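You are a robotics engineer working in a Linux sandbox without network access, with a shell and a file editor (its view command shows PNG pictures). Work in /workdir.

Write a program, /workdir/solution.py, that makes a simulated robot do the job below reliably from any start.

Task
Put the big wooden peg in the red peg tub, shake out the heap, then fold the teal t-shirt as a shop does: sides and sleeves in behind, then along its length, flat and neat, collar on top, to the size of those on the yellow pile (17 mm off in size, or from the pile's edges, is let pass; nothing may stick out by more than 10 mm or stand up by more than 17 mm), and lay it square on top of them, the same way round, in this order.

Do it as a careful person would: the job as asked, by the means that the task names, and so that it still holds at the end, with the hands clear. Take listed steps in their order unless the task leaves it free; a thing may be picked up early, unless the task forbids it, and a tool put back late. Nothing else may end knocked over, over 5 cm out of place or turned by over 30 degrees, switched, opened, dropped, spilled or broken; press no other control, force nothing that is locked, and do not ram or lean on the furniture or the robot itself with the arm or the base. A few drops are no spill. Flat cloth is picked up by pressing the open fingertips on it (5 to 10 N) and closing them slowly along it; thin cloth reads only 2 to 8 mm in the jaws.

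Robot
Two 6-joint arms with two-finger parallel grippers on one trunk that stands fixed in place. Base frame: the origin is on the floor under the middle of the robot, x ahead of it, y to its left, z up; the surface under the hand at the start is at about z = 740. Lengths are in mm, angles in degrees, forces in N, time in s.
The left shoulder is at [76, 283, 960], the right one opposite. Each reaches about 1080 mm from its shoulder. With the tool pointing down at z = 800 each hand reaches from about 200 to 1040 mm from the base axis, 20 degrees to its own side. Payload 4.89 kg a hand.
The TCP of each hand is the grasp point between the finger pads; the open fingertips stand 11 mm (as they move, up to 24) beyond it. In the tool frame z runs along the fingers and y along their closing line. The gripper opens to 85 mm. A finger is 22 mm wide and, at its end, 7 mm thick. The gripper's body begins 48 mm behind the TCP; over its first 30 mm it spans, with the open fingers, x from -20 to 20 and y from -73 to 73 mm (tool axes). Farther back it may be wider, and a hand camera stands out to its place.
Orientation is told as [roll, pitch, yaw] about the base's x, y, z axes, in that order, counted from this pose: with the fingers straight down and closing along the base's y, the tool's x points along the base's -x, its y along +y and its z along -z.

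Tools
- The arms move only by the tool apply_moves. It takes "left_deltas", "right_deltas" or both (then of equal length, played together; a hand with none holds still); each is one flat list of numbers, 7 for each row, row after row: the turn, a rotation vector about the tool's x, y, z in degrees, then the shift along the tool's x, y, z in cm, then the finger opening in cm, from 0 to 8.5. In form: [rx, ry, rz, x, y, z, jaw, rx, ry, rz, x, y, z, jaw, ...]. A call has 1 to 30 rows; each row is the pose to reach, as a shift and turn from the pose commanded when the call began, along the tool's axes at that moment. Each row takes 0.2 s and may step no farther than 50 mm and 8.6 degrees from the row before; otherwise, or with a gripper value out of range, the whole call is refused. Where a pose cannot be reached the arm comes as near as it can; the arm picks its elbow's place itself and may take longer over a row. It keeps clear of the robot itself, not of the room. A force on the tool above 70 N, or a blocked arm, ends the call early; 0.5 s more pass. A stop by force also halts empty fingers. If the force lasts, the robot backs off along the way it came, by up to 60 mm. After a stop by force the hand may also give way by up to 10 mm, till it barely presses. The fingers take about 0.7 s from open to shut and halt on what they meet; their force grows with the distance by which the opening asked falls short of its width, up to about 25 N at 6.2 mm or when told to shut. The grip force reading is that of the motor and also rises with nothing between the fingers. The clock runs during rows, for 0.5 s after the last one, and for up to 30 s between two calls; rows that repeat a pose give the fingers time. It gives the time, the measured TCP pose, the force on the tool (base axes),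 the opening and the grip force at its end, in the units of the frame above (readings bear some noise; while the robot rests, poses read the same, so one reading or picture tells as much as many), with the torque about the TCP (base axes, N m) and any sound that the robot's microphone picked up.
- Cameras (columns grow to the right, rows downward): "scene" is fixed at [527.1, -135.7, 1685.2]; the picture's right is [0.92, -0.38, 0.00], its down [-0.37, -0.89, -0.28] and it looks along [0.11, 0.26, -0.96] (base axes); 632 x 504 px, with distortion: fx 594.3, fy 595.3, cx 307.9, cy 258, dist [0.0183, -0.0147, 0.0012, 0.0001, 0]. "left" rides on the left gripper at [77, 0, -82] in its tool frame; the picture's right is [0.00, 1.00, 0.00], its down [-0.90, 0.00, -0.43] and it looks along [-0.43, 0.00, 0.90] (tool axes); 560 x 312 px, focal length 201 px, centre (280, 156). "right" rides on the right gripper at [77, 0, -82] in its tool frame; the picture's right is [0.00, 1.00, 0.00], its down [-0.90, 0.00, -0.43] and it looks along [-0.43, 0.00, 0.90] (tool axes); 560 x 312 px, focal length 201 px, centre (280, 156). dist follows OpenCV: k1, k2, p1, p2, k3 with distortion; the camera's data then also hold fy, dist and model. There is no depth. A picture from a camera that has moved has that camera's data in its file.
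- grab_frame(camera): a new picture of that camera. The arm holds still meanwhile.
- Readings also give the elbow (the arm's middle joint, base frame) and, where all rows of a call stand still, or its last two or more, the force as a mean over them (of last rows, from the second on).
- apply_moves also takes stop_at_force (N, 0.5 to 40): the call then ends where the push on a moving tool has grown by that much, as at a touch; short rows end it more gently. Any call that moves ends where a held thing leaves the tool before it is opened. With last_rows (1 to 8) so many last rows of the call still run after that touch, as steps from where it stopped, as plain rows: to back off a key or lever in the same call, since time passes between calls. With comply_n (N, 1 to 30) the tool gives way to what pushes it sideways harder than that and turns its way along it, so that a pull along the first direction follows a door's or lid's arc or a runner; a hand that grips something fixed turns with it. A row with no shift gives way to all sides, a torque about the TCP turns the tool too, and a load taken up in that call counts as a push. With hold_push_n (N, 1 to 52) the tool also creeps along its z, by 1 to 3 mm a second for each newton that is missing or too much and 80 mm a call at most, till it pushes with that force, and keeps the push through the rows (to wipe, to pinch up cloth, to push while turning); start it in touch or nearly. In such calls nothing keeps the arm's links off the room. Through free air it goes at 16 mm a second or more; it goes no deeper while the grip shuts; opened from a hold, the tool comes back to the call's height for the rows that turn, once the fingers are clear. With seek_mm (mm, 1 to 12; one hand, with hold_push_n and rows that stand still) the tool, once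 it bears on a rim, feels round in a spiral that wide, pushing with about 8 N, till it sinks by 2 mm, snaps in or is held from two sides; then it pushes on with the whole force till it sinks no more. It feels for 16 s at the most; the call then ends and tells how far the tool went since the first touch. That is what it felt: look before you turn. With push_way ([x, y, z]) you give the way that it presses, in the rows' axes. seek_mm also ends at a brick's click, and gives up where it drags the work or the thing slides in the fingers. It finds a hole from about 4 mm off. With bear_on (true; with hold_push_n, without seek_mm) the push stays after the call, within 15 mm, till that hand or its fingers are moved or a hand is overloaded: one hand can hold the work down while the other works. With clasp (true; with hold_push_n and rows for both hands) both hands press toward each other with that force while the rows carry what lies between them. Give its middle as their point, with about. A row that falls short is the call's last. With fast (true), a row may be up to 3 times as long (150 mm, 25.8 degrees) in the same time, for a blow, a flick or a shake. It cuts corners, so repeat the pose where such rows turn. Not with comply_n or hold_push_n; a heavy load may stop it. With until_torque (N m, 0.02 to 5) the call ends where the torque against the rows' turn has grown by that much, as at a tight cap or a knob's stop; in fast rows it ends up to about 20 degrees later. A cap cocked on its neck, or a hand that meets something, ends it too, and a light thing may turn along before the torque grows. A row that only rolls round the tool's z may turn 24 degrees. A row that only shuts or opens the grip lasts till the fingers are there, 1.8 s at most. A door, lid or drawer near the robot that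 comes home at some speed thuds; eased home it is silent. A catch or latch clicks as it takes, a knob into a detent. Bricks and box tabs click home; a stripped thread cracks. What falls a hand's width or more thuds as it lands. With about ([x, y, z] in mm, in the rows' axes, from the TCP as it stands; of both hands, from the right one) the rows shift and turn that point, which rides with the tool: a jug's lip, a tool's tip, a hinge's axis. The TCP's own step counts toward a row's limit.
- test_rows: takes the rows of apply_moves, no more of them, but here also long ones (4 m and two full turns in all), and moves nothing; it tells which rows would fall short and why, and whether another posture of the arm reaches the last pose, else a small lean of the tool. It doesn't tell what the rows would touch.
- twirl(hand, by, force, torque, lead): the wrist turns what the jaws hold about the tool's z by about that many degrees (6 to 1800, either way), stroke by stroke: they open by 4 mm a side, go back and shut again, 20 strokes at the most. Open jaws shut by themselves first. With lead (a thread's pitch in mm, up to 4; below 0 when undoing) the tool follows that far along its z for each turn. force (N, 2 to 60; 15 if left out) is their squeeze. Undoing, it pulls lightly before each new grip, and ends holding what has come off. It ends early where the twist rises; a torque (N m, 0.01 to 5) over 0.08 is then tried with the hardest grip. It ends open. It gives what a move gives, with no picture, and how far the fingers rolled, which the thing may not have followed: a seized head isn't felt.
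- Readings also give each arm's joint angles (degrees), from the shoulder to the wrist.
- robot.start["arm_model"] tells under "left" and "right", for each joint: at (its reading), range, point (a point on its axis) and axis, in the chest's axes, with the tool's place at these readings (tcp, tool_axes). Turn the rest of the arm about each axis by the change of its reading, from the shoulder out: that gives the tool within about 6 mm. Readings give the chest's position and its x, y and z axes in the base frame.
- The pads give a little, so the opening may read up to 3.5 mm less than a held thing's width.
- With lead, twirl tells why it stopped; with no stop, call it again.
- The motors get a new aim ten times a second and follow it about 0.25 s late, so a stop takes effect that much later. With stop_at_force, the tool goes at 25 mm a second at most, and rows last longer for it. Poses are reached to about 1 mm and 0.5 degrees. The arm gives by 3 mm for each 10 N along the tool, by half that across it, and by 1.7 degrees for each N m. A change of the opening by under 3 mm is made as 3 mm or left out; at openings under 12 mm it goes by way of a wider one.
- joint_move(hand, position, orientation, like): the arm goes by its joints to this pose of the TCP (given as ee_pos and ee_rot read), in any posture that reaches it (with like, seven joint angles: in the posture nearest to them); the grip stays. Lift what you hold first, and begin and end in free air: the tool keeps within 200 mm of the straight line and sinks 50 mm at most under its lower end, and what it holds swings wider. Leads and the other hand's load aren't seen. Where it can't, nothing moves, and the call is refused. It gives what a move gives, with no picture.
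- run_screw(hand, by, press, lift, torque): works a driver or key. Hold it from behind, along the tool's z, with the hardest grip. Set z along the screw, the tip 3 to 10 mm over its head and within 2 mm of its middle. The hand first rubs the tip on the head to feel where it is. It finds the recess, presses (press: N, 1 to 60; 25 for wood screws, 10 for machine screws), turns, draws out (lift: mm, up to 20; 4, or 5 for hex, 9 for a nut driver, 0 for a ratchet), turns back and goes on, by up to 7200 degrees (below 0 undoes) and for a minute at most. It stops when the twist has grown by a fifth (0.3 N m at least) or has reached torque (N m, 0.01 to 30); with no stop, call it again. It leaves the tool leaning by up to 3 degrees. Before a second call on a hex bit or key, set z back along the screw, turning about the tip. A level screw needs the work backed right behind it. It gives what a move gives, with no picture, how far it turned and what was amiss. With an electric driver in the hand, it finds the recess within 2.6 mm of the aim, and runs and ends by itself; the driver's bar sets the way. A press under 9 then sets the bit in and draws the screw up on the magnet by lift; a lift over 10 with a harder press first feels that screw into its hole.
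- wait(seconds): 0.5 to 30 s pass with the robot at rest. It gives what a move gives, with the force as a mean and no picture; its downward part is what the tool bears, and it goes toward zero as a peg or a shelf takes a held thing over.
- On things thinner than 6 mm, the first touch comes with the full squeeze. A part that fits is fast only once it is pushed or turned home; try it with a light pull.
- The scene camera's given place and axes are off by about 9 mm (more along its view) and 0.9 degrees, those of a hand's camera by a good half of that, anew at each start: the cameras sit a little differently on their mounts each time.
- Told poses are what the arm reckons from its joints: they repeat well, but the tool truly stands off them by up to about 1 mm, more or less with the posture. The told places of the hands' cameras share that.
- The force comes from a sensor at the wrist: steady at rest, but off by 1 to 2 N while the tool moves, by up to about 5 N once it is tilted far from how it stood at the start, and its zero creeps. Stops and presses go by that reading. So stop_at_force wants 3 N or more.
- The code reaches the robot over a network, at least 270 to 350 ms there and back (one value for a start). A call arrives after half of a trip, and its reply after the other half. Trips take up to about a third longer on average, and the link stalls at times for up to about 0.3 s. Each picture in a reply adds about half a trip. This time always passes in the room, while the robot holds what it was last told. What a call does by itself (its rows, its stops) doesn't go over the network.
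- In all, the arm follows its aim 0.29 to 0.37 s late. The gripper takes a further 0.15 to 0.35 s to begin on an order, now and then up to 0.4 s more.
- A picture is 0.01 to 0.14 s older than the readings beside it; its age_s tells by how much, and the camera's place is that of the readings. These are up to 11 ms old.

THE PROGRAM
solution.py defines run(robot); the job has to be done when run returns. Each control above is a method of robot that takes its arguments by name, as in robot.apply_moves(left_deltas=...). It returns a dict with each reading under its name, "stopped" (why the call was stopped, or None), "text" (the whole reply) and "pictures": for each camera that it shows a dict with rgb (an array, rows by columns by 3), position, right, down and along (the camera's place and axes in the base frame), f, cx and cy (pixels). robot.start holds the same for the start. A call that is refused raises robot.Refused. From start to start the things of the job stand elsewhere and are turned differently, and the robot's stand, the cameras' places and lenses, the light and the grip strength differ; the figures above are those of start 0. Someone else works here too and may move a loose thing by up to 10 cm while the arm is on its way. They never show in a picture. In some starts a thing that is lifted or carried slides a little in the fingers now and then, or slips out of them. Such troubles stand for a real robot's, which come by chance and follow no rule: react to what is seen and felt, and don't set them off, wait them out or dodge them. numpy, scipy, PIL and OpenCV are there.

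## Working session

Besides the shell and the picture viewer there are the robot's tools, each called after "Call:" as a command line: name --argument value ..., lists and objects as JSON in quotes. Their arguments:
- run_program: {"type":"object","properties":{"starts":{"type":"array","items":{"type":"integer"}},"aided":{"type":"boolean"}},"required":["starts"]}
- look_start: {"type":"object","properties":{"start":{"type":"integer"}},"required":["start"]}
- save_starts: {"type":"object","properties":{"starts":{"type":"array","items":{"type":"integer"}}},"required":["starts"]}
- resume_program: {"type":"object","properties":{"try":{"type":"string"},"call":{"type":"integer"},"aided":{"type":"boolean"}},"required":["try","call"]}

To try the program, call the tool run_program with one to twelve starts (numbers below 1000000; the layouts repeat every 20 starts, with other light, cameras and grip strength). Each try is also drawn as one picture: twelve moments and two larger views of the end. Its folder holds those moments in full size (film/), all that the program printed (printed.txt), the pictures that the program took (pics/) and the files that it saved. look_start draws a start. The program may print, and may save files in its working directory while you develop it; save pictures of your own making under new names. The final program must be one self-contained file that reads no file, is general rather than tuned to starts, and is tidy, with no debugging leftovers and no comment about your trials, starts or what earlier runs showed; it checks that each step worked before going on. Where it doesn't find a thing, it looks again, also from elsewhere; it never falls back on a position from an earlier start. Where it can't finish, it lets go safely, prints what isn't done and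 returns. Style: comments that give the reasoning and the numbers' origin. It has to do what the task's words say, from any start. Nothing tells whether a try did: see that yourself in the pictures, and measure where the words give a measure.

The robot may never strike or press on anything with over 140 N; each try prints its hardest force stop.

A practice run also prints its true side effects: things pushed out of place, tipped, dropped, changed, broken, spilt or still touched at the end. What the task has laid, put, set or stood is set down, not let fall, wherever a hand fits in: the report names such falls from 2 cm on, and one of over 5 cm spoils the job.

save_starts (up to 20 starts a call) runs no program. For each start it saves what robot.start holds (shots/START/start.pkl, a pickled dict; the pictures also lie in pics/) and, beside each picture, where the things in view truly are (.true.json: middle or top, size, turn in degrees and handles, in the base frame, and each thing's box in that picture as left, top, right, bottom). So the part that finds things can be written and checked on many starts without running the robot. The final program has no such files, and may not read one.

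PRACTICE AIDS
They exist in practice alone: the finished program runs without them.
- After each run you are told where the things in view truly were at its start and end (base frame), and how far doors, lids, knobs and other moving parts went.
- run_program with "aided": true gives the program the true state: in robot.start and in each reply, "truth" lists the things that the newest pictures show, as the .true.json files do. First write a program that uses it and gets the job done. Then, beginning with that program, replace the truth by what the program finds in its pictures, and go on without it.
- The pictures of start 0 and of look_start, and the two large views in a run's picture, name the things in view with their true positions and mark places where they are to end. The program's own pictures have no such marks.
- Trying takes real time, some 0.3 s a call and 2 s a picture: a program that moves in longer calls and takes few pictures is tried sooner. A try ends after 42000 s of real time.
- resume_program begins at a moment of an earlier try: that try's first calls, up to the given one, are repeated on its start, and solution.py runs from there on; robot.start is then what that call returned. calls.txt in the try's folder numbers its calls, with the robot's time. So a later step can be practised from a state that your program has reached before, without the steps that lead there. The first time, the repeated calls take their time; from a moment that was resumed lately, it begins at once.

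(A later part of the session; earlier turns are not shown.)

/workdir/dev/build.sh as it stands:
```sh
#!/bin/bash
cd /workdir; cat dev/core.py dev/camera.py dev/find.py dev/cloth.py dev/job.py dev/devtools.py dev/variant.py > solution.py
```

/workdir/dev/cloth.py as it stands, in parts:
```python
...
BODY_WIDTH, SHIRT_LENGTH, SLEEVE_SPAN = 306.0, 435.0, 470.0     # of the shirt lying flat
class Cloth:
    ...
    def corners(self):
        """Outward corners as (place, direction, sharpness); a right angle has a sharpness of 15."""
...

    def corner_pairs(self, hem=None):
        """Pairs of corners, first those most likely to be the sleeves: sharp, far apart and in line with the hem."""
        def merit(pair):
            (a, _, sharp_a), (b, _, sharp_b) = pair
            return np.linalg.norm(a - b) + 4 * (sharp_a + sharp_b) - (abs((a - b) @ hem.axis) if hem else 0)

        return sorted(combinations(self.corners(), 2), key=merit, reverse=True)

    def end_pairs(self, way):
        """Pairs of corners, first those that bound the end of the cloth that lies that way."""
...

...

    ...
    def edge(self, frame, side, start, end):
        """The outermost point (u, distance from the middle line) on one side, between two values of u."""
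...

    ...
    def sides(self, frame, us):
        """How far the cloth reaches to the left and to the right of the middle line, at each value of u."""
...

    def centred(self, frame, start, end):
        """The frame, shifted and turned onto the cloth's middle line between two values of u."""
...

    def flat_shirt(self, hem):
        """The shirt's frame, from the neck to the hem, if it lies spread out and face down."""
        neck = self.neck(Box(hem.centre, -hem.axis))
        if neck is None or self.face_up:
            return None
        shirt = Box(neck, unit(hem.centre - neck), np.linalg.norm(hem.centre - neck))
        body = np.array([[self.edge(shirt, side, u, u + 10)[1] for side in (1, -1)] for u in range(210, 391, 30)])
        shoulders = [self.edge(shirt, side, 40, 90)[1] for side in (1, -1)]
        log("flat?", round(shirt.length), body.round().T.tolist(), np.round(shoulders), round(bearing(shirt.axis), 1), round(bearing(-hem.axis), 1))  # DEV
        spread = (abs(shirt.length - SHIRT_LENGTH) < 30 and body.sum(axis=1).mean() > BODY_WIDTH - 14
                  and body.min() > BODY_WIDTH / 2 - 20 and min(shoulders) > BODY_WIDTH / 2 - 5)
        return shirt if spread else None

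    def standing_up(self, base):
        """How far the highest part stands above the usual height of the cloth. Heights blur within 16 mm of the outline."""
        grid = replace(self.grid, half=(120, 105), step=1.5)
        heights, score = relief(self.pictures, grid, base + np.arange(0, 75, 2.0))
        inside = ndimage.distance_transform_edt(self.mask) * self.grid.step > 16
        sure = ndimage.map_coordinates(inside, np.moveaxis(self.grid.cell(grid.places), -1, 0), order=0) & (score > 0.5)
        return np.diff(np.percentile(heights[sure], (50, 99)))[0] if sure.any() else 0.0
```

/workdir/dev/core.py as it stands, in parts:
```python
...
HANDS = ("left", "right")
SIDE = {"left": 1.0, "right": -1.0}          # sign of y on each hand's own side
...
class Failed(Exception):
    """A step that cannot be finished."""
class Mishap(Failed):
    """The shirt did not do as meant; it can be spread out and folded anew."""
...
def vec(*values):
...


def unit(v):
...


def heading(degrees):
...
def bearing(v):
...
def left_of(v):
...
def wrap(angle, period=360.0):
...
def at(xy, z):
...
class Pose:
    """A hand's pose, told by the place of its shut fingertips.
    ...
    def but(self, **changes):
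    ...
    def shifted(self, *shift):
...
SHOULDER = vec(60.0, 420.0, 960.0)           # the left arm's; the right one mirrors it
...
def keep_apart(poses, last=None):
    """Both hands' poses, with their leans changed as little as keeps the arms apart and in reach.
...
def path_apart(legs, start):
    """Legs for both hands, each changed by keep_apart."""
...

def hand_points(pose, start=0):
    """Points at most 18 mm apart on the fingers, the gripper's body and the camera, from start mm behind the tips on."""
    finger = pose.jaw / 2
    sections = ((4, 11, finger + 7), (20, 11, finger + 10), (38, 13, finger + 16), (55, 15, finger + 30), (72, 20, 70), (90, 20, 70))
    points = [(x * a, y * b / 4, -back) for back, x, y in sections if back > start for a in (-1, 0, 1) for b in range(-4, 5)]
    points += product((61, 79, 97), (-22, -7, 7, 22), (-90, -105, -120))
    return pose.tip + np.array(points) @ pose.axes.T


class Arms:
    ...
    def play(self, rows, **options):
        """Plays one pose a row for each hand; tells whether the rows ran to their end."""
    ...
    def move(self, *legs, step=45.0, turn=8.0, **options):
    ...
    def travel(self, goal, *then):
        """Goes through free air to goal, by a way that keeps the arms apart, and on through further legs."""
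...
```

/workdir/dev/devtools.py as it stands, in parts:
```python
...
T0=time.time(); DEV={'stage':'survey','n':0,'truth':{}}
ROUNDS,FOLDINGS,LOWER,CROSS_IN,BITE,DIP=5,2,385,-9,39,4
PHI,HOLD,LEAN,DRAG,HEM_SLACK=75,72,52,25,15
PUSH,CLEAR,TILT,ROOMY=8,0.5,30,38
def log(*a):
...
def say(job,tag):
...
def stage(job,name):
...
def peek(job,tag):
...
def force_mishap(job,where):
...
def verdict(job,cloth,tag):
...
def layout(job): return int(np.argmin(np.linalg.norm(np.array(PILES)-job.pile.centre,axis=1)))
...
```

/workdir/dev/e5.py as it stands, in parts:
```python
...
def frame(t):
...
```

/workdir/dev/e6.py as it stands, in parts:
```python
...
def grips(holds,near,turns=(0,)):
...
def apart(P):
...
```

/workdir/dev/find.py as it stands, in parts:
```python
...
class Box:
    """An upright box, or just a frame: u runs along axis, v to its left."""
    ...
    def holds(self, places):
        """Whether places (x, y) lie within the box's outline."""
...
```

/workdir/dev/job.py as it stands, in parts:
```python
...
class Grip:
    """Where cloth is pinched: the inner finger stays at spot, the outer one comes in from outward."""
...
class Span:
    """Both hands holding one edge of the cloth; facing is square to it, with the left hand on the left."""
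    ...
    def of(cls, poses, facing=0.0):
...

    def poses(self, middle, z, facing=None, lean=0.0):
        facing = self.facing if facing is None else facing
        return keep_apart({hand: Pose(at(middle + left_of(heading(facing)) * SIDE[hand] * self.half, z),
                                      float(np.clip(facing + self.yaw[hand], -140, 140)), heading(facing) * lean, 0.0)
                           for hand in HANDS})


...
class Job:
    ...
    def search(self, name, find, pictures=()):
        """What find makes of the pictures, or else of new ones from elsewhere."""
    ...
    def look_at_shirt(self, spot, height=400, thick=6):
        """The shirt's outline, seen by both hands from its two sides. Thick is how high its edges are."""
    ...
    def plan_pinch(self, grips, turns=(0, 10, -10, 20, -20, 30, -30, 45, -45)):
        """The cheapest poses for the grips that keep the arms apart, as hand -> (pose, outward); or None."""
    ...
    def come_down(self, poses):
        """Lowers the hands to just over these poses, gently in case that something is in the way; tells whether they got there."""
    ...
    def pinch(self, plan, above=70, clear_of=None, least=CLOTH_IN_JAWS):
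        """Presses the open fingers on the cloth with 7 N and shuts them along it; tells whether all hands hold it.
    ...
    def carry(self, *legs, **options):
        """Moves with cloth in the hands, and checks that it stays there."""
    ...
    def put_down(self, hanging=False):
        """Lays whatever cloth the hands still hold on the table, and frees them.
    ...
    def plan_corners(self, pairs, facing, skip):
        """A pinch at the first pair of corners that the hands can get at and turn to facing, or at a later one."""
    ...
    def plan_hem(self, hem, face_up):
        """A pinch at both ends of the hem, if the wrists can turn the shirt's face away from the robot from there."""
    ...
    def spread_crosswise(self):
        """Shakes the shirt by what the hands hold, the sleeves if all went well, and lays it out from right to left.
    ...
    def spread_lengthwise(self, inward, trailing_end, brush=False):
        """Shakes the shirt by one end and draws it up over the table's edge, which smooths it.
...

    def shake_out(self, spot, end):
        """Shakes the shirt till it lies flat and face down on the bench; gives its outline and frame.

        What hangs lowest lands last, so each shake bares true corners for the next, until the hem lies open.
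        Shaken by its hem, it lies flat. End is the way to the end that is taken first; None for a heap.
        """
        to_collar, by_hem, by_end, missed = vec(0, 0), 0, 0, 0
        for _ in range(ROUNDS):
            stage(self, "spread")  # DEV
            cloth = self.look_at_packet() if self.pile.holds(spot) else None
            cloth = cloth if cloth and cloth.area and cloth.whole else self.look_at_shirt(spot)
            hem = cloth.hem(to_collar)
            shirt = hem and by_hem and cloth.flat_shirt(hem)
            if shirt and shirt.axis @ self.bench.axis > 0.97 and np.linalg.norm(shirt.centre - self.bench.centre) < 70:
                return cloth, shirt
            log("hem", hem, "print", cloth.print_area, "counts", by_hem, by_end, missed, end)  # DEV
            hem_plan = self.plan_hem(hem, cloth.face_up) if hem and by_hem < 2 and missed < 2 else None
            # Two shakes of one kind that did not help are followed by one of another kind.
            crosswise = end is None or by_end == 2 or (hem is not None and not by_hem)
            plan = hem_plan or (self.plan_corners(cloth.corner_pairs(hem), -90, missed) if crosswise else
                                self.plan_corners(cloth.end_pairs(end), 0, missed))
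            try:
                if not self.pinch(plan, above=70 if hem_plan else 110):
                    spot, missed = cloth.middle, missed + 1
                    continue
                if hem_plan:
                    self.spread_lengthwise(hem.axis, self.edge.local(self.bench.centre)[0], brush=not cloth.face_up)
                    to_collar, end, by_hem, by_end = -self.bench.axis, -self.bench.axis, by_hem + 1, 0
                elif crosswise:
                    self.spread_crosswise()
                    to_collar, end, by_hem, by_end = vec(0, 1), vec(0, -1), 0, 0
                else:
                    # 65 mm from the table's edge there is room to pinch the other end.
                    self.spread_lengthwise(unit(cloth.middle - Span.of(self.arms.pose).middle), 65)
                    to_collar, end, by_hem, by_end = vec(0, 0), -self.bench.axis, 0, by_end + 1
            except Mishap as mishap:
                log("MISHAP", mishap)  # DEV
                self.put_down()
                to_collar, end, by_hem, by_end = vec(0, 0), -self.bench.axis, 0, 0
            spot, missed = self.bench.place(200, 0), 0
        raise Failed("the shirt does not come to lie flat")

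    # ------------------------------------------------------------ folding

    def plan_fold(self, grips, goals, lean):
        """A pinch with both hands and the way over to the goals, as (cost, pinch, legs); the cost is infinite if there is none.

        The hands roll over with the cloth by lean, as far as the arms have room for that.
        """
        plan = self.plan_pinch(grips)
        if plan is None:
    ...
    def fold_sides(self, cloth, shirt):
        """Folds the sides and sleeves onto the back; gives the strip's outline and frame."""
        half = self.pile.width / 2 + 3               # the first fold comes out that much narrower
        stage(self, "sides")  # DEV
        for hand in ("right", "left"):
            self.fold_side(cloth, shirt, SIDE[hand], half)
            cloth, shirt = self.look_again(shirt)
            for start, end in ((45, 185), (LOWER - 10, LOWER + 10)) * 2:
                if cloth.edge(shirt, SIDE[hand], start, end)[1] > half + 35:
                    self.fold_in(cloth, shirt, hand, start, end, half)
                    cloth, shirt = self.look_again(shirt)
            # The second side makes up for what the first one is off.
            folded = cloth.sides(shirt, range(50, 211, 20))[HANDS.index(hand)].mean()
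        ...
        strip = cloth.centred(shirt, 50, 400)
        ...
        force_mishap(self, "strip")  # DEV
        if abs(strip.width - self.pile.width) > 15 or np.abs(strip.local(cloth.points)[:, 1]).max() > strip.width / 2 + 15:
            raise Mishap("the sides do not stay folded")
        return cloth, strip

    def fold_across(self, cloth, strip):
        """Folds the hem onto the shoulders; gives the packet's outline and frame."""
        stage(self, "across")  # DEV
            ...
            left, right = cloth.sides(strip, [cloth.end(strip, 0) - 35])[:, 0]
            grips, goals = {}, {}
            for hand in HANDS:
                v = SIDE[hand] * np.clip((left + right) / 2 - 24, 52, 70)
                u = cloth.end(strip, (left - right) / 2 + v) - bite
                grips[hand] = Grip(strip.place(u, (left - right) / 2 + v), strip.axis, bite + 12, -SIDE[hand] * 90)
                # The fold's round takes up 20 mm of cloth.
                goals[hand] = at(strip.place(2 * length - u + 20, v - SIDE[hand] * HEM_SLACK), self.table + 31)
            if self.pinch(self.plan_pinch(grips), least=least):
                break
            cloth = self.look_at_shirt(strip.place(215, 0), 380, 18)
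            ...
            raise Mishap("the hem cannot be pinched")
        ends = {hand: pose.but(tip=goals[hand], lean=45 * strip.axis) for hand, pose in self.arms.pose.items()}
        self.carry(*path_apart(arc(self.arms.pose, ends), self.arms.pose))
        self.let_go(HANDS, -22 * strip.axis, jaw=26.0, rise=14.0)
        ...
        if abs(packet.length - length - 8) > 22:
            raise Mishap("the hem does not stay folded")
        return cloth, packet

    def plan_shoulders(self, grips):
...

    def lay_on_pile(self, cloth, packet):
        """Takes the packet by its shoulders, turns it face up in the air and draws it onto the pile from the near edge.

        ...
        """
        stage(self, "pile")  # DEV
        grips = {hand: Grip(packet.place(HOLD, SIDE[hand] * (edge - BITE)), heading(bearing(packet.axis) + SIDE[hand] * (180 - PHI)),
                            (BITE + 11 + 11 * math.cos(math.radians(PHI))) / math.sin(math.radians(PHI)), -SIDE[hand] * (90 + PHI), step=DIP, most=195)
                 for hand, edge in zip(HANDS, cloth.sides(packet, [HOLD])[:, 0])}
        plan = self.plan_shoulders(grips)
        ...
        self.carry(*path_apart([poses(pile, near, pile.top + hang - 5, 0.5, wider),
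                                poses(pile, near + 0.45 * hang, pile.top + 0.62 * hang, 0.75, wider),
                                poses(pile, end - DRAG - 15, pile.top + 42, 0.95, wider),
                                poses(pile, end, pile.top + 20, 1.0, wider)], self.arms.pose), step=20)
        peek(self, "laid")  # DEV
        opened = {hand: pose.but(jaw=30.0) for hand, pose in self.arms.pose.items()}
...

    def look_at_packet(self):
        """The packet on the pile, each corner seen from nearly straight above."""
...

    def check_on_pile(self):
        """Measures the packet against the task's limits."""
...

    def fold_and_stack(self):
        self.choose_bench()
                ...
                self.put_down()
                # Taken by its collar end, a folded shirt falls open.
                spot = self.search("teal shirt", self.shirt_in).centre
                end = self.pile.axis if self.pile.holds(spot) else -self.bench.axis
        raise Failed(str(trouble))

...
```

View /workdir/v/b.png

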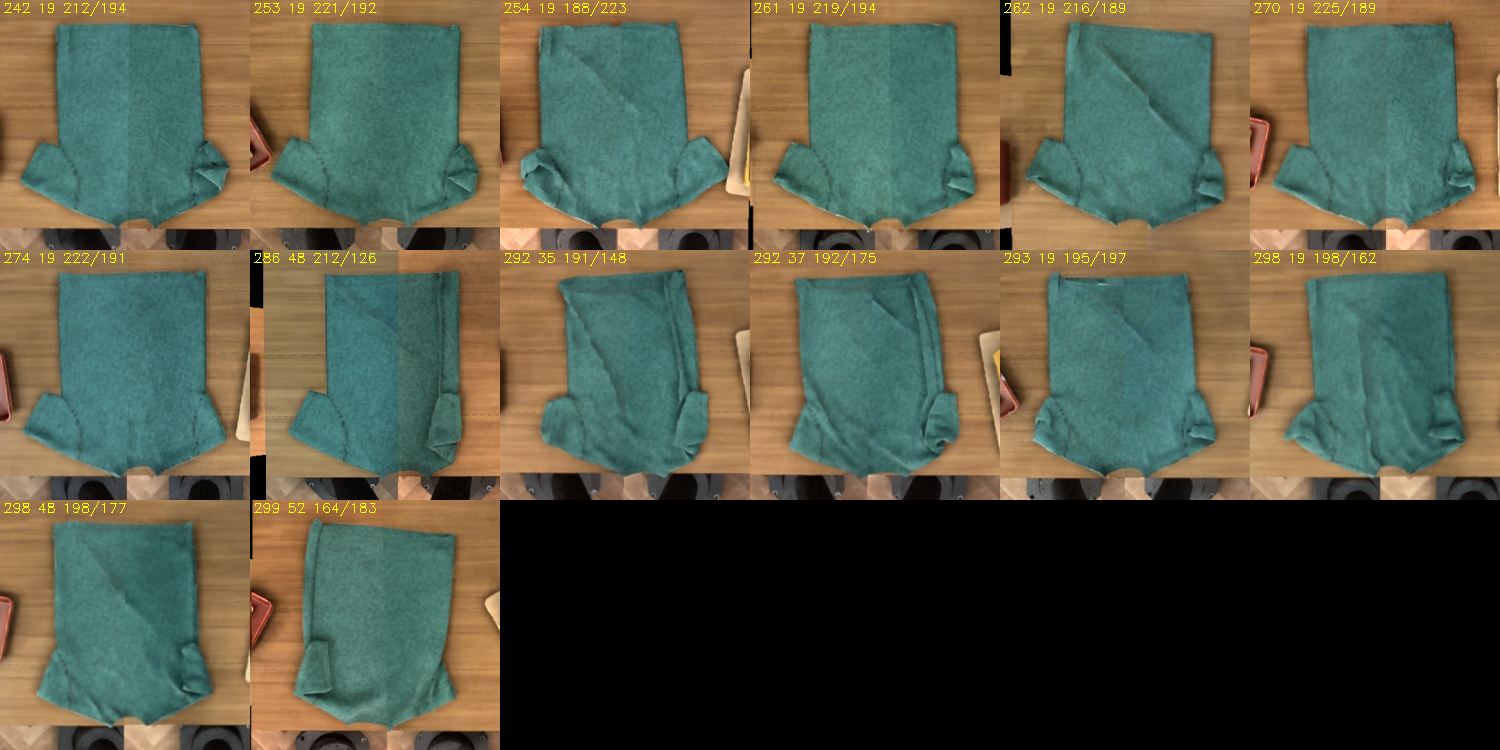

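View /workdir/v/a.png

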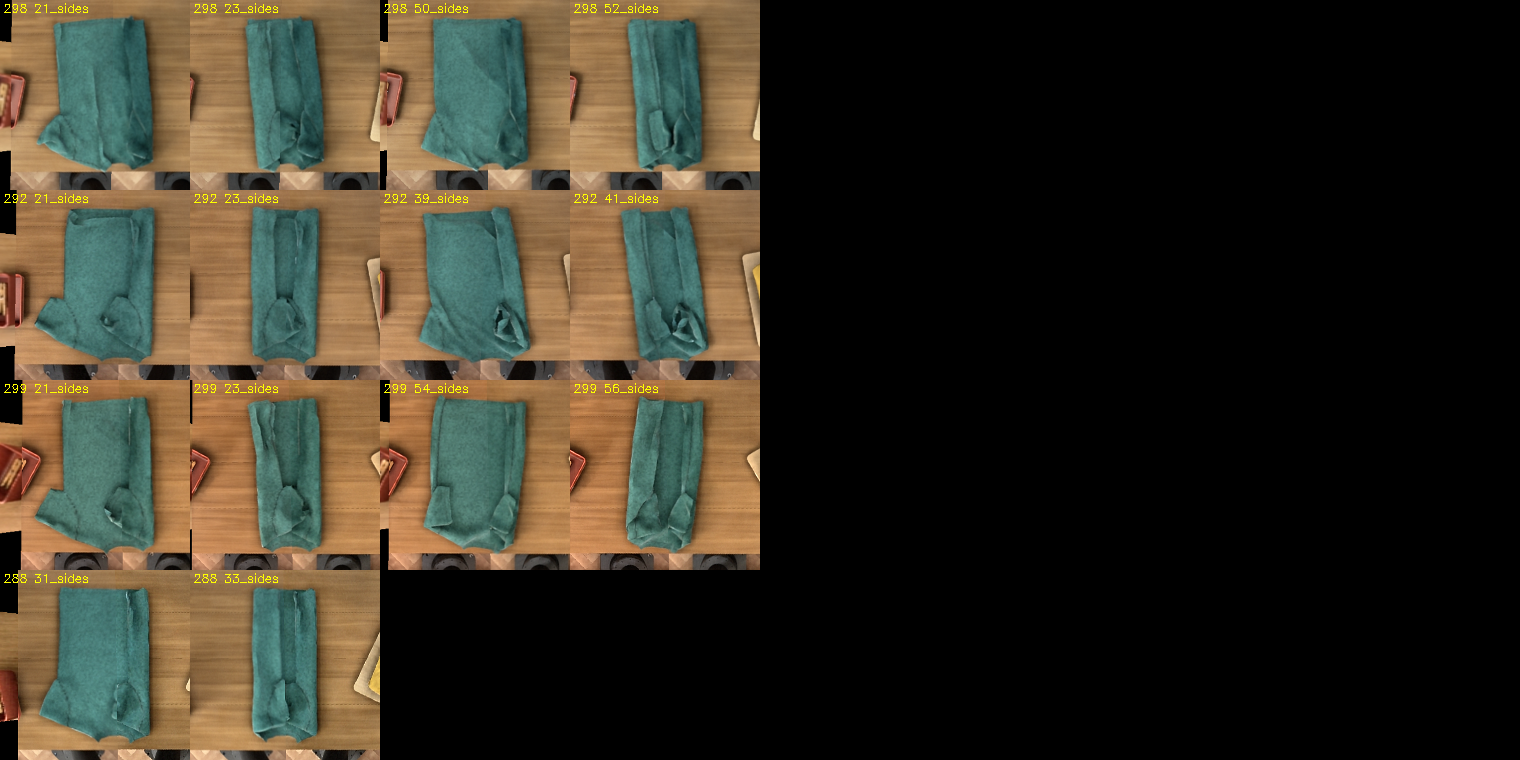

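```bash
cd /workdir && cp dev/job.py dev/job_021.txt && python3 - <<'E'
import re
p='dev/job.py'; s=open(p).read()
def rep(a,b):
    global s
    assert s.count(a)==1,(s.count(a),a); s=s.replace(a,b)

rep('''        facing = self.facing if facing is None else facing
        return keep_apart({hand: Pose(at(middle + left_of(heading(facing)) * SIDE[hand] * self.half, z),
                                      float(np.clip(facing + self.yaw[hand], -140, 140)), heading(facing) * lean, 0.0)
                           for hand in HANDS})
''','''        facing = self.facing if facing is None else facing
        places = {hand: middle + left_of(heading(facing)) * SIDE[hand] * self.half for hand in HANDS}
        return keep_apart({hand: Pose(at(place, z), limited_yaw(hand, place, facing + self.yaw[hand]), jaw=0.0)
                           for hand, place in places.items()})
''')
rep("def poses(self, middle, z, facing=None, lean=0.0):","def poses(self, middle, z, facing=None):")

a=s.index("    def shake_out(self"); b=s.index("    # ------------------------------------------------------------ folding")
s=s[:a]+'''    def shake_out(self, spot, end):
        """Shakes the shirt till it lies flat and face down on the bench; gives its outline and frame.

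        The end that hung free lands spread out, so each shake bares true corners for the next one, until the
        hem lies open. Shaken by its hem, it lies flat. End is the way to the end to take first; None for a heap.
        """
        to_collar, by_hem, fruitless, missed = vec(0, 0), False, 0, 0
        for _ in range(ROUNDS):
            stage(self, "spread")  # DEV
            cloth = self.look_at_packet() if self.pile.holds(spot) else None
            cloth = cloth if cloth and cloth.area and cloth.whole else self.look_at_shirt(spot)
            hem = cloth.hem(to_collar)
            shirt = cloth.flat_shirt(hem) if hem and by_hem else None
            if shirt and shirt.axis @ self.bench.axis > 0.97 and np.linalg.norm(shirt.centre - self.bench.centre) < 70:
                return cloth, shirt
            log("hem", hem, "print", cloth.print_area, "counts", by_hem, fruitless, missed, end)  # DEV
            # A second shake by the hem would only keep what is folded in at its corners.
            hem_plan = self.plan_hem(hem, cloth.face_up) if hem and not by_hem and missed < 2 else None
            # Where taking the ends in turn leads nowhere, the longest span untwists the shirt as it does a heap.
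            heap = hem is None and (end is None or fruitless % 4 == 3)
            pairs = cloth.corner_pairs() if heap else cloth.end_pairs(hem.axis if hem else end)
            crosswise = heap or any(np.linalg.norm(a[0] - b[0]) > BODY_WIDTH + 15 for a, b in pairs[:1])
            try:
                if not self.pinch(hem_plan or self.plan_corners(pairs, -90 if crosswise else 0, missed), 70 if hem_plan else 110):
                    spot, missed = cloth.middle, missed + 1
                    continue
                if hem_plan:
                    self.spread_lengthwise(hem.axis, self.edge.local(self.bench.centre)[0], brush=not cloth.face_up)
                    to_collar, end = -self.bench.axis, -self.bench.axis
                elif crosswise:
                    self.spread_crosswise()
                    to_collar, end = vec(0, 1), vec(0, -1)
                else:
                    # 65 mm from the table's edge there is room to pinch the other end.
                    self.spread_lengthwise(unit(cloth.middle - Span.of(self.arms.pose).middle), 65)
                    to_collar, end = vec(0, 0), -self.bench.axis
                by_hem, fruitless = bool(hem_plan), 0 if hem else fruitless + 1
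            except Mishap as mishap:
                log("MISHAP", mishap)  # DEV
                self.put_down()
                to_collar, end, by_hem = vec(0, 0), -self.bench.axis, False
            spot, missed = self.bench.place(200, 0), 0
        raise Failed("the shirt does not come to lie flat")

'''+s[b:]

rep('''        if abs(strip.width - self.pile.width) > 15 or np.abs(strip.local(cloth.points)[:, 1]).max() > strip.width / 2 + 15:''',
'''        # On the pile it comes out some 10 mm wider.
        if not -16 < strip.width - self.pile.width < 9 or np.abs(strip.local(cloth.points)[:, 1]).max() > strip.width / 2 + 15:''')

rep('''        """Folds the hem onto the shoulders; gives the packet's outline and frame."""''','''        """Folds the hem onto the shoulders; gives the packet's outline and frame, and the u at which the hem now lies."""''')
rep('''            grips, goals = {}, {}
            for hand in HANDS:
                v = SIDE[hand] * np.clip((left + right) / 2 - 24, 52, 70)
                u = cloth.end(strip, (left - right) / 2 + v) - bite
                grips[hand] = Grip(strip.place(u, (left - right) / 2 + v), strip.axis, bite + 12, -SIDE[hand] * 90)
                # The fold's round takes up 20 mm of cloth.
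                goals[hand] = at(strip.place(2 * length - u + 20, v - SIDE[hand] * HEM_SLACK), self.table + 31)
            if self.pinch(self.plan_pinch(grips), least=least):
''','''            half = np.clip((left + right) / 2 - 24, 52, 70)
            vs = {hand: (left - right) / 2 + SIDE[hand] * half for hand in HANDS}
            # The fold's round takes up 20 mm of cloth.
            hem = {hand: 2 * length + 20 - cloth.end(strip, v) for hand, v in vs.items()}
            if self.pinch(self.plan_pinch({hand: Grip(strip.place(cloth.end(strip, v) - bite, v), strip.axis, bite + 12, -SIDE[hand] * 90)
                                           for hand, v in vs.items()}), least=least):
''')
rep('''        ends = {hand: pose.but(tip=goals[hand], lean=45 * strip.axis) for hand, pose in self.arms.pose.items()}
''','''        # The hem is laid slack, for the pinch at the shoulders takes up more of it than of the layers beneath.
        # A hand that had to lean for its reach loses part of that slack as it rights itself.
        slack = {hand: HEM_SLACK + abs(pose.lean @ left_of(strip.axis)) / 8 for hand, pose in self.arms.pose.items()}
        ends = {hand: pose.but(tip=at(strip.place(hem[hand] + bite, SIDE[hand] * (half - slack[hand])), self.table + 31),
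                               lean=45 * strip.axis) for hand, pose in self.arms.pose.items()}
''')
rep('''            raise Mishap("the hem does not stay folded")
        return cloth, packet
''','''            raise Mishap("the hem does not stay folded")
        return cloth, packet, np.mean(list(hem.values()))
''')
rep("def lay_on_pile(self, cloth, packet):","def lay_on_pile(self, cloth, packet, hem):")
rep('''        stage(self, "pile")  # DEV
''','''        stage(self, "pile")  # DEV
        hold = np.clip(hem, 40, 65) + HOLD
        log("hold", round(hold))  # DEV
''')
a=s.index('        log("hold"'); b=s.index("    def look_at_packet(self")
s=s[:a]+s[a:b].replace("HOLD","hold")+s[b:]
rep('''                                poses(pile, near + 0.45 * hang, pile.top + 0.62 * hang, 0.75, wider),
                                poses(pile, end - DRAG - 15, pile.top + 42, 0.95, wider),
                                poses(pile, end, pile.top + 20, 1.0, wider)], self.arms.pose), step=20)
''','''                                poses(pile, near + 0.45 * hang, pile.top + 0.62 * hang, (PAGE + 0.5) / 2, wider),
                                poses(pile, end - DRAG - 15, pile.top + 45, PAGE, wider),
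                                poses(pile, end, pile.top + 25, PAGE, wider)], self.arms.pose), step=20)
        peek(self, "page")  # DEV
        self.carry(*path_apart([poses(pile, end, pile.top + 20, 1.0, wider)], self.arms.pose), step=20)
''')

a=s.index("    def check_on_pile(self"); b=s.index("    def fold_and_stack(self")
s=s[:a]+'''    def smooth(self, own):
        """Draws both shoulders a little apart and forward, which takes up the slack of a hump behind the collar.

        The strokes are short and opposed, or they would drag the whole packet along.
        """
        def poses(stroke, height):
            return {hand: Pose(at(own.place(own.length / 2 - 38 + FORWARD * stroke, SIDE[hand] * (54 + stroke)), self.pile.top + height),
                               bearing(own.axis) - SIDE[hand] * 90, -25 * SIDE[hand] * left_of(own.axis), 0.0) for hand in HANDS}

        low = keep_apart(poses(0, 7))
        self.arms.travel(keep_apart(poses(0, 90), low))
        if self.come_down(low):
            self.arms.play({hand: [pose] * 6 for hand, pose in self.arms.pose.items()}, hold_push_n=4)
            say(self, "touched")  # DEV
            self.arms.move({hand: pose.shifted(*(poses(STROKE, 7)[hand].tip - low[hand].tip)) for hand, pose in self.arms.pose.items()},
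                           step=2.5, hold_push_n=4)
            say(self, "stroked"); log("smoothed")  # DEV
        self.arms.move({hand: pose.shifted(0, 0, 90) for hand, pose in self.arms.pose.items()}, step=20)

    def check_on_pile(self):
        """Measures the packet against the task's limits, and smooths it if it has a hump behind the collar."""
        pile = self.pile
        for strokes_left in (2, 1, 0):
            stage(self, "first")  # DEV
            cloth = self.look_at_packet()
            verdict(self, cloth, "FIRST")  # DEV
            if not (cloth.area and cloth.whole and cloth.face_up):
                raise Mishap("the shirt does not lie face up on the pile")
            own = cloth.boxed(cloth.centred(pile, -90, 60))
            height, hump = cloth.standing_up(pile.top)
            size = vec(pile.length + 10, pile.width + 5)         # the yellow shirts' rounded rims lie outside the outline seen
            placed = pile.local(cloth.points)
            straight = [*cloth.sides(own, range(-90, 61, 10)), [cloth.end(replace(own, axis=-own.axis), v) for v in range(-70, 71, 10)]]
            faults = {"is off in size": (np.abs(vec(own.length, own.width) - size).max(), 17),
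                      "is off the pile's edges": (np.abs([placed.max(axis=0) - size / 2, placed.min(axis=0) + size / 2]).max(), 17),
                      "sticks out": (max(np.max(edge) - np.median(edge) for edge in straight), 10),
                      "stands up": (height + 2, 17)}        # the pictures round a peak off by 2 mm
            log("VERDICT", vec(own.length, own.width), placed.max(axis=0), placed.min(axis=0), "turn %.1f" % wrap(bearing(own.axis) - bearing(pile.axis)), "hump %d %d" % tuple(own.local(hump)), [round(float(f[0]), 1) for f in faults.values()])  # DEV
            u, v = own.local(hump)
            if not (strokes_left and height > HUMP and u > -20 and abs(v) < 60):
                break
            self.smooth(own)
        force_mishap(self, "pile")  # DEV
        for fault, (amount, limit) in faults.items():
            if amount > limit:
                raise Mishap(f"the folded shirt {fault} by {amount:.0f} mm")

'''+s[b:]
rep('''                # Taken by its collar end, a folded shirt falls open.
                spot = self.search("teal shirt", self.shirt_in).centre
                end = self.pile.axis if self.pile.holds(spot) else -self.bench.axis
''','''                # A packet falls open when taken by its collar end, a strip when taken by its hem.
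                seen = self.search("teal shirt", self.shirt_in)
                spot = seen.centre
                end = self.pile.axis if self.pile.holds(spot) else self.bench.axis * (1 if seen.length > 350 else -1)
''')
open(p,'w').write(s)

p='dev/core.py'; s=open(p).read()
rep('''def hand_points(pose, start=0):''','''def limited_yaw(hand, place, yaw):
    """The yaw, held back so that the wrist keeps 20 degrees off its stops with the hand at that place."""
    ahead = bearing(place - SHOULDER[:2] * vec(1, SIDE[hand])) + SIDE[hand] * 11
    return float(np.clip(yaw, ahead - 155, ahead + 155))


def hand_points(pose, start=0):''')
open(p,'w').write(s)

p='dev/cloth.py'; s=open(p).read()
rep('''    def corner_pairs(self, hem=None):
        """Pairs of corners, first those most likely to be the sleeves: sharp, far apart and in line with the hem."""''','''    def corner_pairs(self):
        """Pairs of corners, first those most likely to be the sleeves: sharp and far apart."""''')
rep(" + 4 * (sharp_a + sharp_b) - (abs((a - b) @ hem.axis) if hem else 0)"," + 4 * (sharp_a + sharp_b)")
rep('''    def flat_shirt(self, hem):''','''    def boxed(self, frame):
        """The box round the cloth that has the frame's axis."""
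        local = frame.local(self.points)
        return Box(frame.place(*(local.min(axis=0) + local.max(axis=0)) / 2), frame.axis, *np.ptp(local, axis=0))

    def flat_shirt(self, hem):''')
rep('''        spread = (abs(shirt.length - SHIRT_LENGTH) < 30 and body.sum(axis=1).mean() > BODY_WIDTH - 14
                  and body.min() > BODY_WIDTH / 2 - 20 and min(shoulders) > BODY_WIDTH / 2 - 5)''','''        # A sleeve with a rumpled cuff still reaches 188 mm from the middle here, one that has flopped over less than 180.
        spread = (abs(shirt.length - SHIRT_LENGTH) < 30 and body.sum(axis=1).mean() > BODY_WIDTH - 8
                  and body.min() > BODY_WIDTH / 2 - 20 and min(shoulders) > 183)''')
rep('''        """How far the highest part stands above the usual height of the cloth. Heights blur within 16 mm of the outline."""''','''        """How far the highest part stands above the cloth's usual height, and where. Heights blur within 16 mm of the outline."""''')
rep('''        return np.diff(np.percentile(heights[sure], (50, 99)))[0] if sure.any() else 0.0''','''        if not sure.any():
            return 0.0, self.middle
        usual, top = np.percentile(heights[sure], (50, 99))
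        return top - usual, np.median(grid.places[sure & (heights >= top)], axis=0)''')
open(p,'w').write(s)

p='dev/devtools.py'; s=open(p).read()
rep("ROUNDS,FOLDINGS,LOWER,CROSS_IN,BITE,DIP=5,2,385,-9,39,4\nPHI,HOLD,LEAN,DRAG,HEM_SLACK=75,72,52,25,15\n","ROUNDS,FOLDINGS,LOWER,CROSS_IN,BITE,DIP=6,1,385,-10,39,4\nPHI,HOLD,LEAN,DRAG,HEM_SLACK=75,18,52,25,14\nPAGE,STROKE,FORWARD,HUMP=0.72,10,0.5,7\n")
open(p,'w').write(s)
E
cat > dev/variant.py <<'E'
def variant(job):
    global CROSS_IN,PAGE
    n=layout(job)
    CROSS_IN=(-9,-13)[n%2]
    PAGE=(0.72,0.62)[n//2%2]
    log('layout',n,'CROSS_IN,PAGE',CROSS_IN,PAGE)
E
cat dev/dry.py; sed -n 1,75p dev/find.py
```

```text
# dry run: ideal arms, paper-fold cloth, synthetic top views. usage: dry.py [layouts]
import sys,os,re,traceback,time; sys.path.insert(0,'/workdir/dev')
os.environ['OMP_NUM_THREADS']='1'; os.environ['OPENBLAS_NUM_THREADS']='1'
import numpy as np, cv2
cv2.setNumThreads(1)
from scipy.spatial.transform import Rotation as Rot
os.chdir('/workdir')
from lib0 import start,truth
from known import PILE
FRONT=[520,470,370,320,520,520,320,470,370,420,420,320,370,370,420,470,420,420,470,520]
O0=(0,3,4,7,8,9,11,12,15,16,17)
D=np.diag([-1.,1,-1]); H=('left','right')
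hd=lambda a:np.array([np.cos(np.radians(a)),np.sin(np.radians(a))]); lf=lambda v:np.array([-v[1],v[0]])
def dense(poly):
    poly=np.array(poly,float); g=np.mgrid[-300:500:2.,-300:300:2.].reshape(2,-1).T
    from matplotlib.path import Path
    return g[Path(poly).contains_points(g)]
def dense(poly):
    m=np.zeros((500,400),np.uint8); cv2.fillPoly(m,[np.round((np.array(poly,float)[:,::-1]+(400,400))/2).astype(np.int32)],1)
    return np.argwhere(m)*2.-400
half=[(0,52),(45,135),(108,230),(172,182),(165,153),(435,150)]
SHIRT=dense([(25,0)]+half+[(u,-v) for u,v in half[::-1]])
class Fake:
    class Refused(Exception): pass
    def __init__(s,i,ns):
        s.i=i; s.start=start(i); s.T=truth(i); s.ns=ns; s.r=dict(s.start); s.t=0; s.minclr=999; s.bad=0; s.calls=0; s.minobs=999
        s.peg=np.array(s.T['big wooden peg']['centre'][:2]),s.T['big wooden peg']['yaw']
        t=s.T['red peg tub']; s.tub=ns['Box'](np.array(t['centre'][:2]),hd(t['yaw']+90),140,90,780)
        s.pile=ns['Box'](np.array(PILE[i][:2]),hd(PILE[i][2]),218,183,791)
        c=np.array(s.T['teal t-shirt']['centre'][:2]); sg=1 if i in O0 else -1
        s.cloth=c+sg*dense([(104,70),(40,80),(-30,60),(-60,0),(-112,-72),(-50,-100),(20,-95),(85,-30)]); s.sun=None
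        s.held={}; s.state='heap'; s.high=0; s.tips={}
    def apply_moves(s,**k):
        f=3 if k.get('fast') else 1; seq={}; s.calls+=1; ns=s.ns
        for h in H:
            p=np.array(s.r[h+'_ee_pos']);R=Rot.from_euler('xyz',s.r[h+'_ee_rot'],degrees=True).as_matrix()@D
            rows=np.array(k.get(h+'_deltas',[0]*6+[min(s.r.get(h+'_jaw',85),85)/10])).reshape(-1,7); assert len(rows)<=30
            prev=np.zeros(7); seq[h]=[]
            for r in rows:
                assert np.linalg.norm(r[3:6]-prev[3:6])<=5*f and np.degrees((Rot.from_rotvec(prev[:3],degrees=True).inv()*Rot.from_rotvec(r[:3],degrees=True)).magnitude())<=8.6*f and 0<=r[6]<=8.5,(h,r,prev)
                prev=r; seq[h].append((p+R@r[3:6]*10,R@Rot.from_rotvec(r[:3],degrees=True).as_matrix(),r[6]*10))
        n=max(map(len,seq.values())); s.t+=0.9; s.r['stopped']=None; s.r['text']=''
        for i in range(n):
            P={}; s.t+=0.2
            for h in seq:
                p,R,j=seq[h][min(i,len(seq[h])-1)]
                s.r[h+'_ee_pos']=list(p); s.r[h+'_ee_rot']=list(Rot.from_matrix(R@D).as_euler('xyz',degrees=True)); s.r[h+'_jaw']=j
                A=ns['Arms'].__new__(ns['Arms']); A.reply=s.r; P[h]=A.measured(h,ns['Pose'](np.zeros(3),jaw=j,yaw=s.tips[h].yaw if h in s.tips else 0))
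                tip=P[h].tip; s.tips[h]=P[h]
                if j<1 and h not in s.held and s.r[h+'_finger_gap']>10 and tip[2]<860:
                    if np.linalg.norm(tip[:2]-s.peg[0])<8 and tip[2]<750: s.held[h]='peg'
                    elif np.linalg.norm(s.cloth-tip[:2],axis=1).min()<8 and 'hold_push_n' in k: s.held[h]=tip[:2].copy(); s.high=0
                if h in s.held: s.high=max(s.high,tip[2])
                s.r[h+'_finger_gap']=max(j,0 if h not in s.held else 18 if isinstance(s.held[h],str) else 6)
                floor=791 if s.pile.distance(tip[None]*[1,1,0])[0]<0 else 746 if s.tub.distance(tip[None]*[1,1,0])[0]<0 else 740
                if k.get('stop_at_force') and tip[2]<floor: s.r['stopped']='force'; s.r[h+'_ee_pos'][2]+=floor-tip[2]
                pts=ns['hand_points'](P[h]); o=min(s.tub.distance(pts).min(),s.pile.distance(pts).min())
                if ns['DEV']['stage'] not in('survey',) and o<min(s.minobs-3,0) and floor==740: s.minobs=o; s.say('obstacle %.0f'%o,P)
            if k.get('stop_at_force') and len(s.held)==2 and np.linalg.norm(P['left'].tip-P['right'].tip)>(268 if s.state=='hem' else 465): s.r['stopped']='force'
            rel=[h for h in s.held if s.r[h+'_jaw']>20]
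            if rel: s.release(rel,P)
            st=ns['STRETCH']; ns['STRETCH']=816; c=ns['arm_clearance'](P); ns['STRETCH']=st
            if c<48 and c<s.minclr-3 and s.bad<3: s.bad+=1; s.say('clr %.0f'%c,P)
            s.minclr=min(s.minclr,c)
            if s.r['stopped']: break
        if 'hold_push_n' in k and s.ns['DEV']['stage']=='pile':
            for h in H:
                if h+'_deltas' in k and s.r[h+'_jaw']>40 and 748<s.tips[h].tip[2]<760: s.r[h+'_ee_pos'][2]-=s.tips[h].tip[2]-743
        s.r['t']=round(s.t,1)
        return dict(s.r)
    def say(s,w,P): print('  L%d %s t%.0f %s'%(s.i,s.ns['DEV']['stage'],s.t,w),[(np.round(p.tip).astype(int).tolist(),round(p.yaw),np.round(p.lean).astype(int).tolist()) for p in P.values()])
    def release(s,rel,P):
        a=[s.held.pop(h) for h in rel]
        if len(rel)==1 and s.held and s.high>880: return
        if isinstance(a[0],str): s.peg=P[rel[0]].tip[:2],P[rel[0]].yaw; return
        a=np.mean(a,axis=0); b=np.mean([P[h].tip[:2] for h in rel],axis=0)
        if len(rel)==2:
            ac=P['left'].tip[:2]-P['right'].tip[:2]; w=np.linalg.norm(ac); ac/=w; fw=-lf(ac)
        if len(rel)==1 and s.high>900: s.cloth=b+dense([(0,0),(-100,70),(-380,120),(-420,-60),(-120,-60)]); s.sun=None; s.state='mess'
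        elif s.ns['DEV']['stage'] in('pile','hang','laid','open','pinch'):
            q=SHIRT[(SHIRT[:,0]<226)&(abs(SHIRT[:,1])<92)]; s.cloth=b+fw*(s.ns['HOLD']-8-q[:,:1])+ac*q[:,1:]; s.state='done'; s.sun=b-fw*100
        elif s.high>1050 and w>350:
            q=SHIRT[SHIRT[:,0]>88]; s.cloth=b+fw*(q[:,:1]-108)+ac*q[:,1:]; s.state='hem'
            s.sun=b+fw*10 if s.i not in O0 else None
            if os.environ.get('FLIP'): s.sun=b+fw*10 if s.i in O0 else None
        elif s.high>1050:
            s.cloth=b+fw*(SHIRT[:,:1]-400)+ac*SHIRT[:,1:]; s.sun=None; s.state='flat'
        else:
            n=(a-b)/np.linalg.norm(a-b); m=(a+b)/2-n*(10 if len(rel)==2 else 0); d=(s.cloth-m)@n
            near=np.ones(len(d),bool) if len(rel)==2 else abs((s.cloth-a)@lf(n))<150
            s.cloth=s.cloth-2*(np.maximum(d,0)*near)[:,None]*n
    def wait(s,seconds): return dict(s.r)
    def grab_frame(s,camera):
        s.t+=0.6; d=dict(s.start['pictures'][camera])
        if camera!='scene':
            R=Rot.from_euler('xyz',s.r[camera+'_ee_rot'],degrees=True).as_matrix()@D
            d.update(position=np.array(s.r[camera+'_ee_pos'])+R@[77,0,-82],right=R@[0,1,0],down=R@[-.903,0,-.43],along=R@[-.43,0,.903])
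        return dict(pictures={camera:d})
    def top_view(s,pictures,grid):
        ns=s.ns; seen=s.real(pictures,grid)[1]; pl=grid.place(np.indices(grid.shape).transpose(1,2,0))
        im=np.zeros(grid.shape+(3,),np.float32); im[:]=(140,103,70)
        inb=lambda b:(abs(b.local(pl))<(b.length/2,b.width/2)).all(2)
        im[inb(s.tub)]=(160,70,65); im[inb(s.pile)]=(200,165,80)
        r=np.linalg.norm(pl-s.pile.place(90,0),axis=2); im[(abs(r-40)<3)&inb(s.pile)]*=0.7
        pb=ns['Box'](s.peg[0],hd(s.peg[1]),90,18); bar=inb(pb); im*=1-0.6*ns['blur'](bar,7/grid.step)[...,None]
        q=pb.local(pl); im[bar&(abs(q[...,1])>-0.17*(q[...,0]+3))]=(190,150,100)
        m=np.zeros(grid.shape,np.uint8); c=np.round(grid.cell(s.cloth)).astype(int); c=c[(c>=0).all(1)&(c<grid.shape).all(1)]; m[c[:,0],c[:,1]]=1
        m=cv2.morphologyEx(m,cv2.MORPH_CLOSE,np.ones((5,5),np.uint8)); im[m>0]=(65,105,100)
        if s.sun is not None: im[np.linalg.norm(pl-s.sun,axis=2)<24]=230
        return im,seen
def one(i):
    ns={'__name__':'sol'}; import types; mod=types.ModuleType('sol'); sys.modules['sol']=mod; ns=mod.__dict__
    exec(compile(open('/workdir/solution.py').read(),'/workdir/solution.py','exec'),ns)
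    f=Fake(i,ns); os.makedirs(f'/tmp/dry/{i}',exist_ok=True); os.chdir(f'/tmp/dry/{i}'); os.system('rm -f *')
    ns.setdefault('DEV',{'stage':'?'})
    f.real=ns['top_view']; ns['top_view']=f.top_view; ns['calibrate']=lambda *a:{h:np.zeros(6) for h in H}
    ns['find_front_edge']=lambda *a:ns['Box'](np.array([FRONT[i]+10.,0]),hd(0)); ns['keep']=lambda *a:ns['DEV'].update(n=ns['DEV']['n']+1)
    ns['Cloth'].standing_up=lambda *a:8.
    t=time.process_time(); ns['print']=lambda *a,**k:print(*a,**k) if k or 'Not' in str(a[0]) else None
    try: ns['run'](f)
    except Exception: print(i,[l.strip()[:150] for l in traceback.format_exc().split('\n') if 'solution.py' in l or 'Error' in l][-3:])
    os.chdir('/workdir'); L=open(f'/tmp/dry/{i}/log.txt').read()
    print('L%d %s t %.0f calls %d cpu %.0f clr %.0f'%(i,f.state,f.t,f.calls,time.process_time()-t,f.minclr),re.findall('MISHAP (.*)',L)[:3],re.findall('RAISED (.*)',L)[:3],L.count('== spread'),flush=True)
if __name__=='__main__':
    from multiprocessing import Pool
    with Pool(os.cpu_count(),maxtasksperchild=1) as p: p.map(one,[int(a) for a in sys.argv[1:]] or range(20),chunksize=1)


# ---------------------------------------------------------------- finding things

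def top_view(pictures, grid):
    """A mosaic in which each cell comes from the nearest camera that sees it, and where one does."""
    places = grid.places
    mosaic, nearest = np.zeros((*grid.shape, 3), np.float32), np.full(grid.shape, np.inf)
    for picture in pictures:
        rgb, valid = grid.view(picture)
        offset = places - picture.position[:2]
        distance = offset[..., 0] ** 2 + offset[..., 1] ** 2 + (picture.position[2] - grid.z) ** 2
        better = valid & (distance < nearest)
        if better.any():
            # The cameras' gains differ by up to a factor of two.
            mosaic[better] = rgb[better] * 110 / max(np.percentile(picture.rgb[:FREE_ROWS:4, ::4, 1], 70), 20)
            nearest[better] = distance[better]
    return mosaic, np.isfinite(nearest)


def tints(rgb):
    """Two colour ratios that hardly change with the light: red over green, and green over red and blue.

    Measured: wood 0.3 and 0.1, teal -0.5 and 0.5, yellow 0.2 and 0.5, red 0.7 and -0.4.
    The tests below split the differences.
    """
    red, green, blue = np.log(blur(rgb, 0.7) + 4).transpose(2, 0, 1)
    return red - green, 2 * green - red - blue


def is_teal(rgb):
    warm, green = tints(rgb)
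    return (warm < -0.1) & (green > 0.2)


def is_yellow(rgb):
    warm, green = tints(rgb)
    return (warm > 0) & (green > 0.31)


def is_red(rgb):
    warm, green = tints(rgb)
    return (warm > 0.35) & (green < -0.17)


def is_wood(rgb):
    """Tells wood from the red tub, even where that shines."""
    return tints(rgb)[1] > -0.05


def largest_patch(mask):
    """The largest connected part of a mask, with its holes filled."""
    labels, count = ndimage.label(ndimage.binary_opening(mask))
    if not count:
        return np.zeros_like(mask)
    return ndimage.binary_fill_holes(labels == 1 + np.argmax(np.bincount(labels.ravel())[1:]))


@dataclass(frozen=True)
class Box:
    """An upright box, or just a frame: u runs along axis, v to its left."""
    centre: np.ndarray
    axis: np.ndarray
    length: float = 0.0
    width: float = 0.0
    top: float = 0.0

    @classmethod
    def around(cls, points, top=0.0):
        centre, (a, b), angle = cv2.minAreaRect(points.astype(np.float32))
        return cls(vec(*centre), heading(angle + (0 if a > b else 90)), max(a, b), min(a, b), top)

    def local(self, points):
        return (np.asarray(points)[..., :2] - self.centre) @ np.array([self.axis, left_of(self.axis)]).T
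```

```bash
cd /workdir && sed -i "s/in('pile','hang','laid','open','pinch')/in('pile','hang','laid','open','pinch','page')/; s/(s.ns\['HOLD'\]-8-q/(62-q/; s/ns\['Cloth'\].standing_up=lambda \*a:8\./ns['Cloth'].standing_up=lambda *a:(float(os.environ.get('HUMP',8)),f.pile.place(40,0))/" dev/dry.py && dev/build.sh && time python3 dev/dry.py 2>&1 | cut -c1-260 | head -70
```

```text
L1 done t 309 calls 112 cpu 27 clr 56 [] [] 3
L0 done t 314 calls 113 cpu 27 clr 56 [] [] 3
L2 done t 307 calls 112 cpu 23 clr 56 [] [] 3
L3 done t 315 calls 113 cpu 24 clr 56 [] [] 3
L4 done t 309 calls 113 cpu 28 clr 56 [] [] 3
L5 done t 309 calls 112 cpu 30 clr 55 [] [] 3
L6 done t 308 calls 112 cpu 21 clr 54 [] [] 3
L7 done t 312 calls 113 cpu 23 clr 56 [] [] 3
L8 done t 309 calls 113 cpu 23 clr 56 [] [] 3
L9 done t 312 calls 113 cpu 24 clr 56 [] [] 3
L10 done t 305 calls 112 cpu 27 clr 56 [] [] 3
L11 done t 308 calls 113 cpu 24 clr 55 [] [] 3
L12 done t 311 calls 113 cpu 22 clr 56 [] [] 3
L13 done t 310 calls 112 cpu 21 clr 56 [] [] 3
L15 done t 308 calls 113 cpu 24 clr 55 [] [] 3
L14 done t 304 calls 112 cpu 35 clr 56 [] [] 3
L16 done t 312 calls 113 cpu 22 clr 56 [] [] 3
L17 done t 308 calls 113 cpu 23 clr 56 [] [] 3
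L18 done t 306 calls 112 cpu 23 clr 56 [] [] 3
L19 done t 307 calls 112 cpu 26 clr 55 [] [] 3
real	4m29.670s
user	8m17.026s
sys	0m4.950s
```

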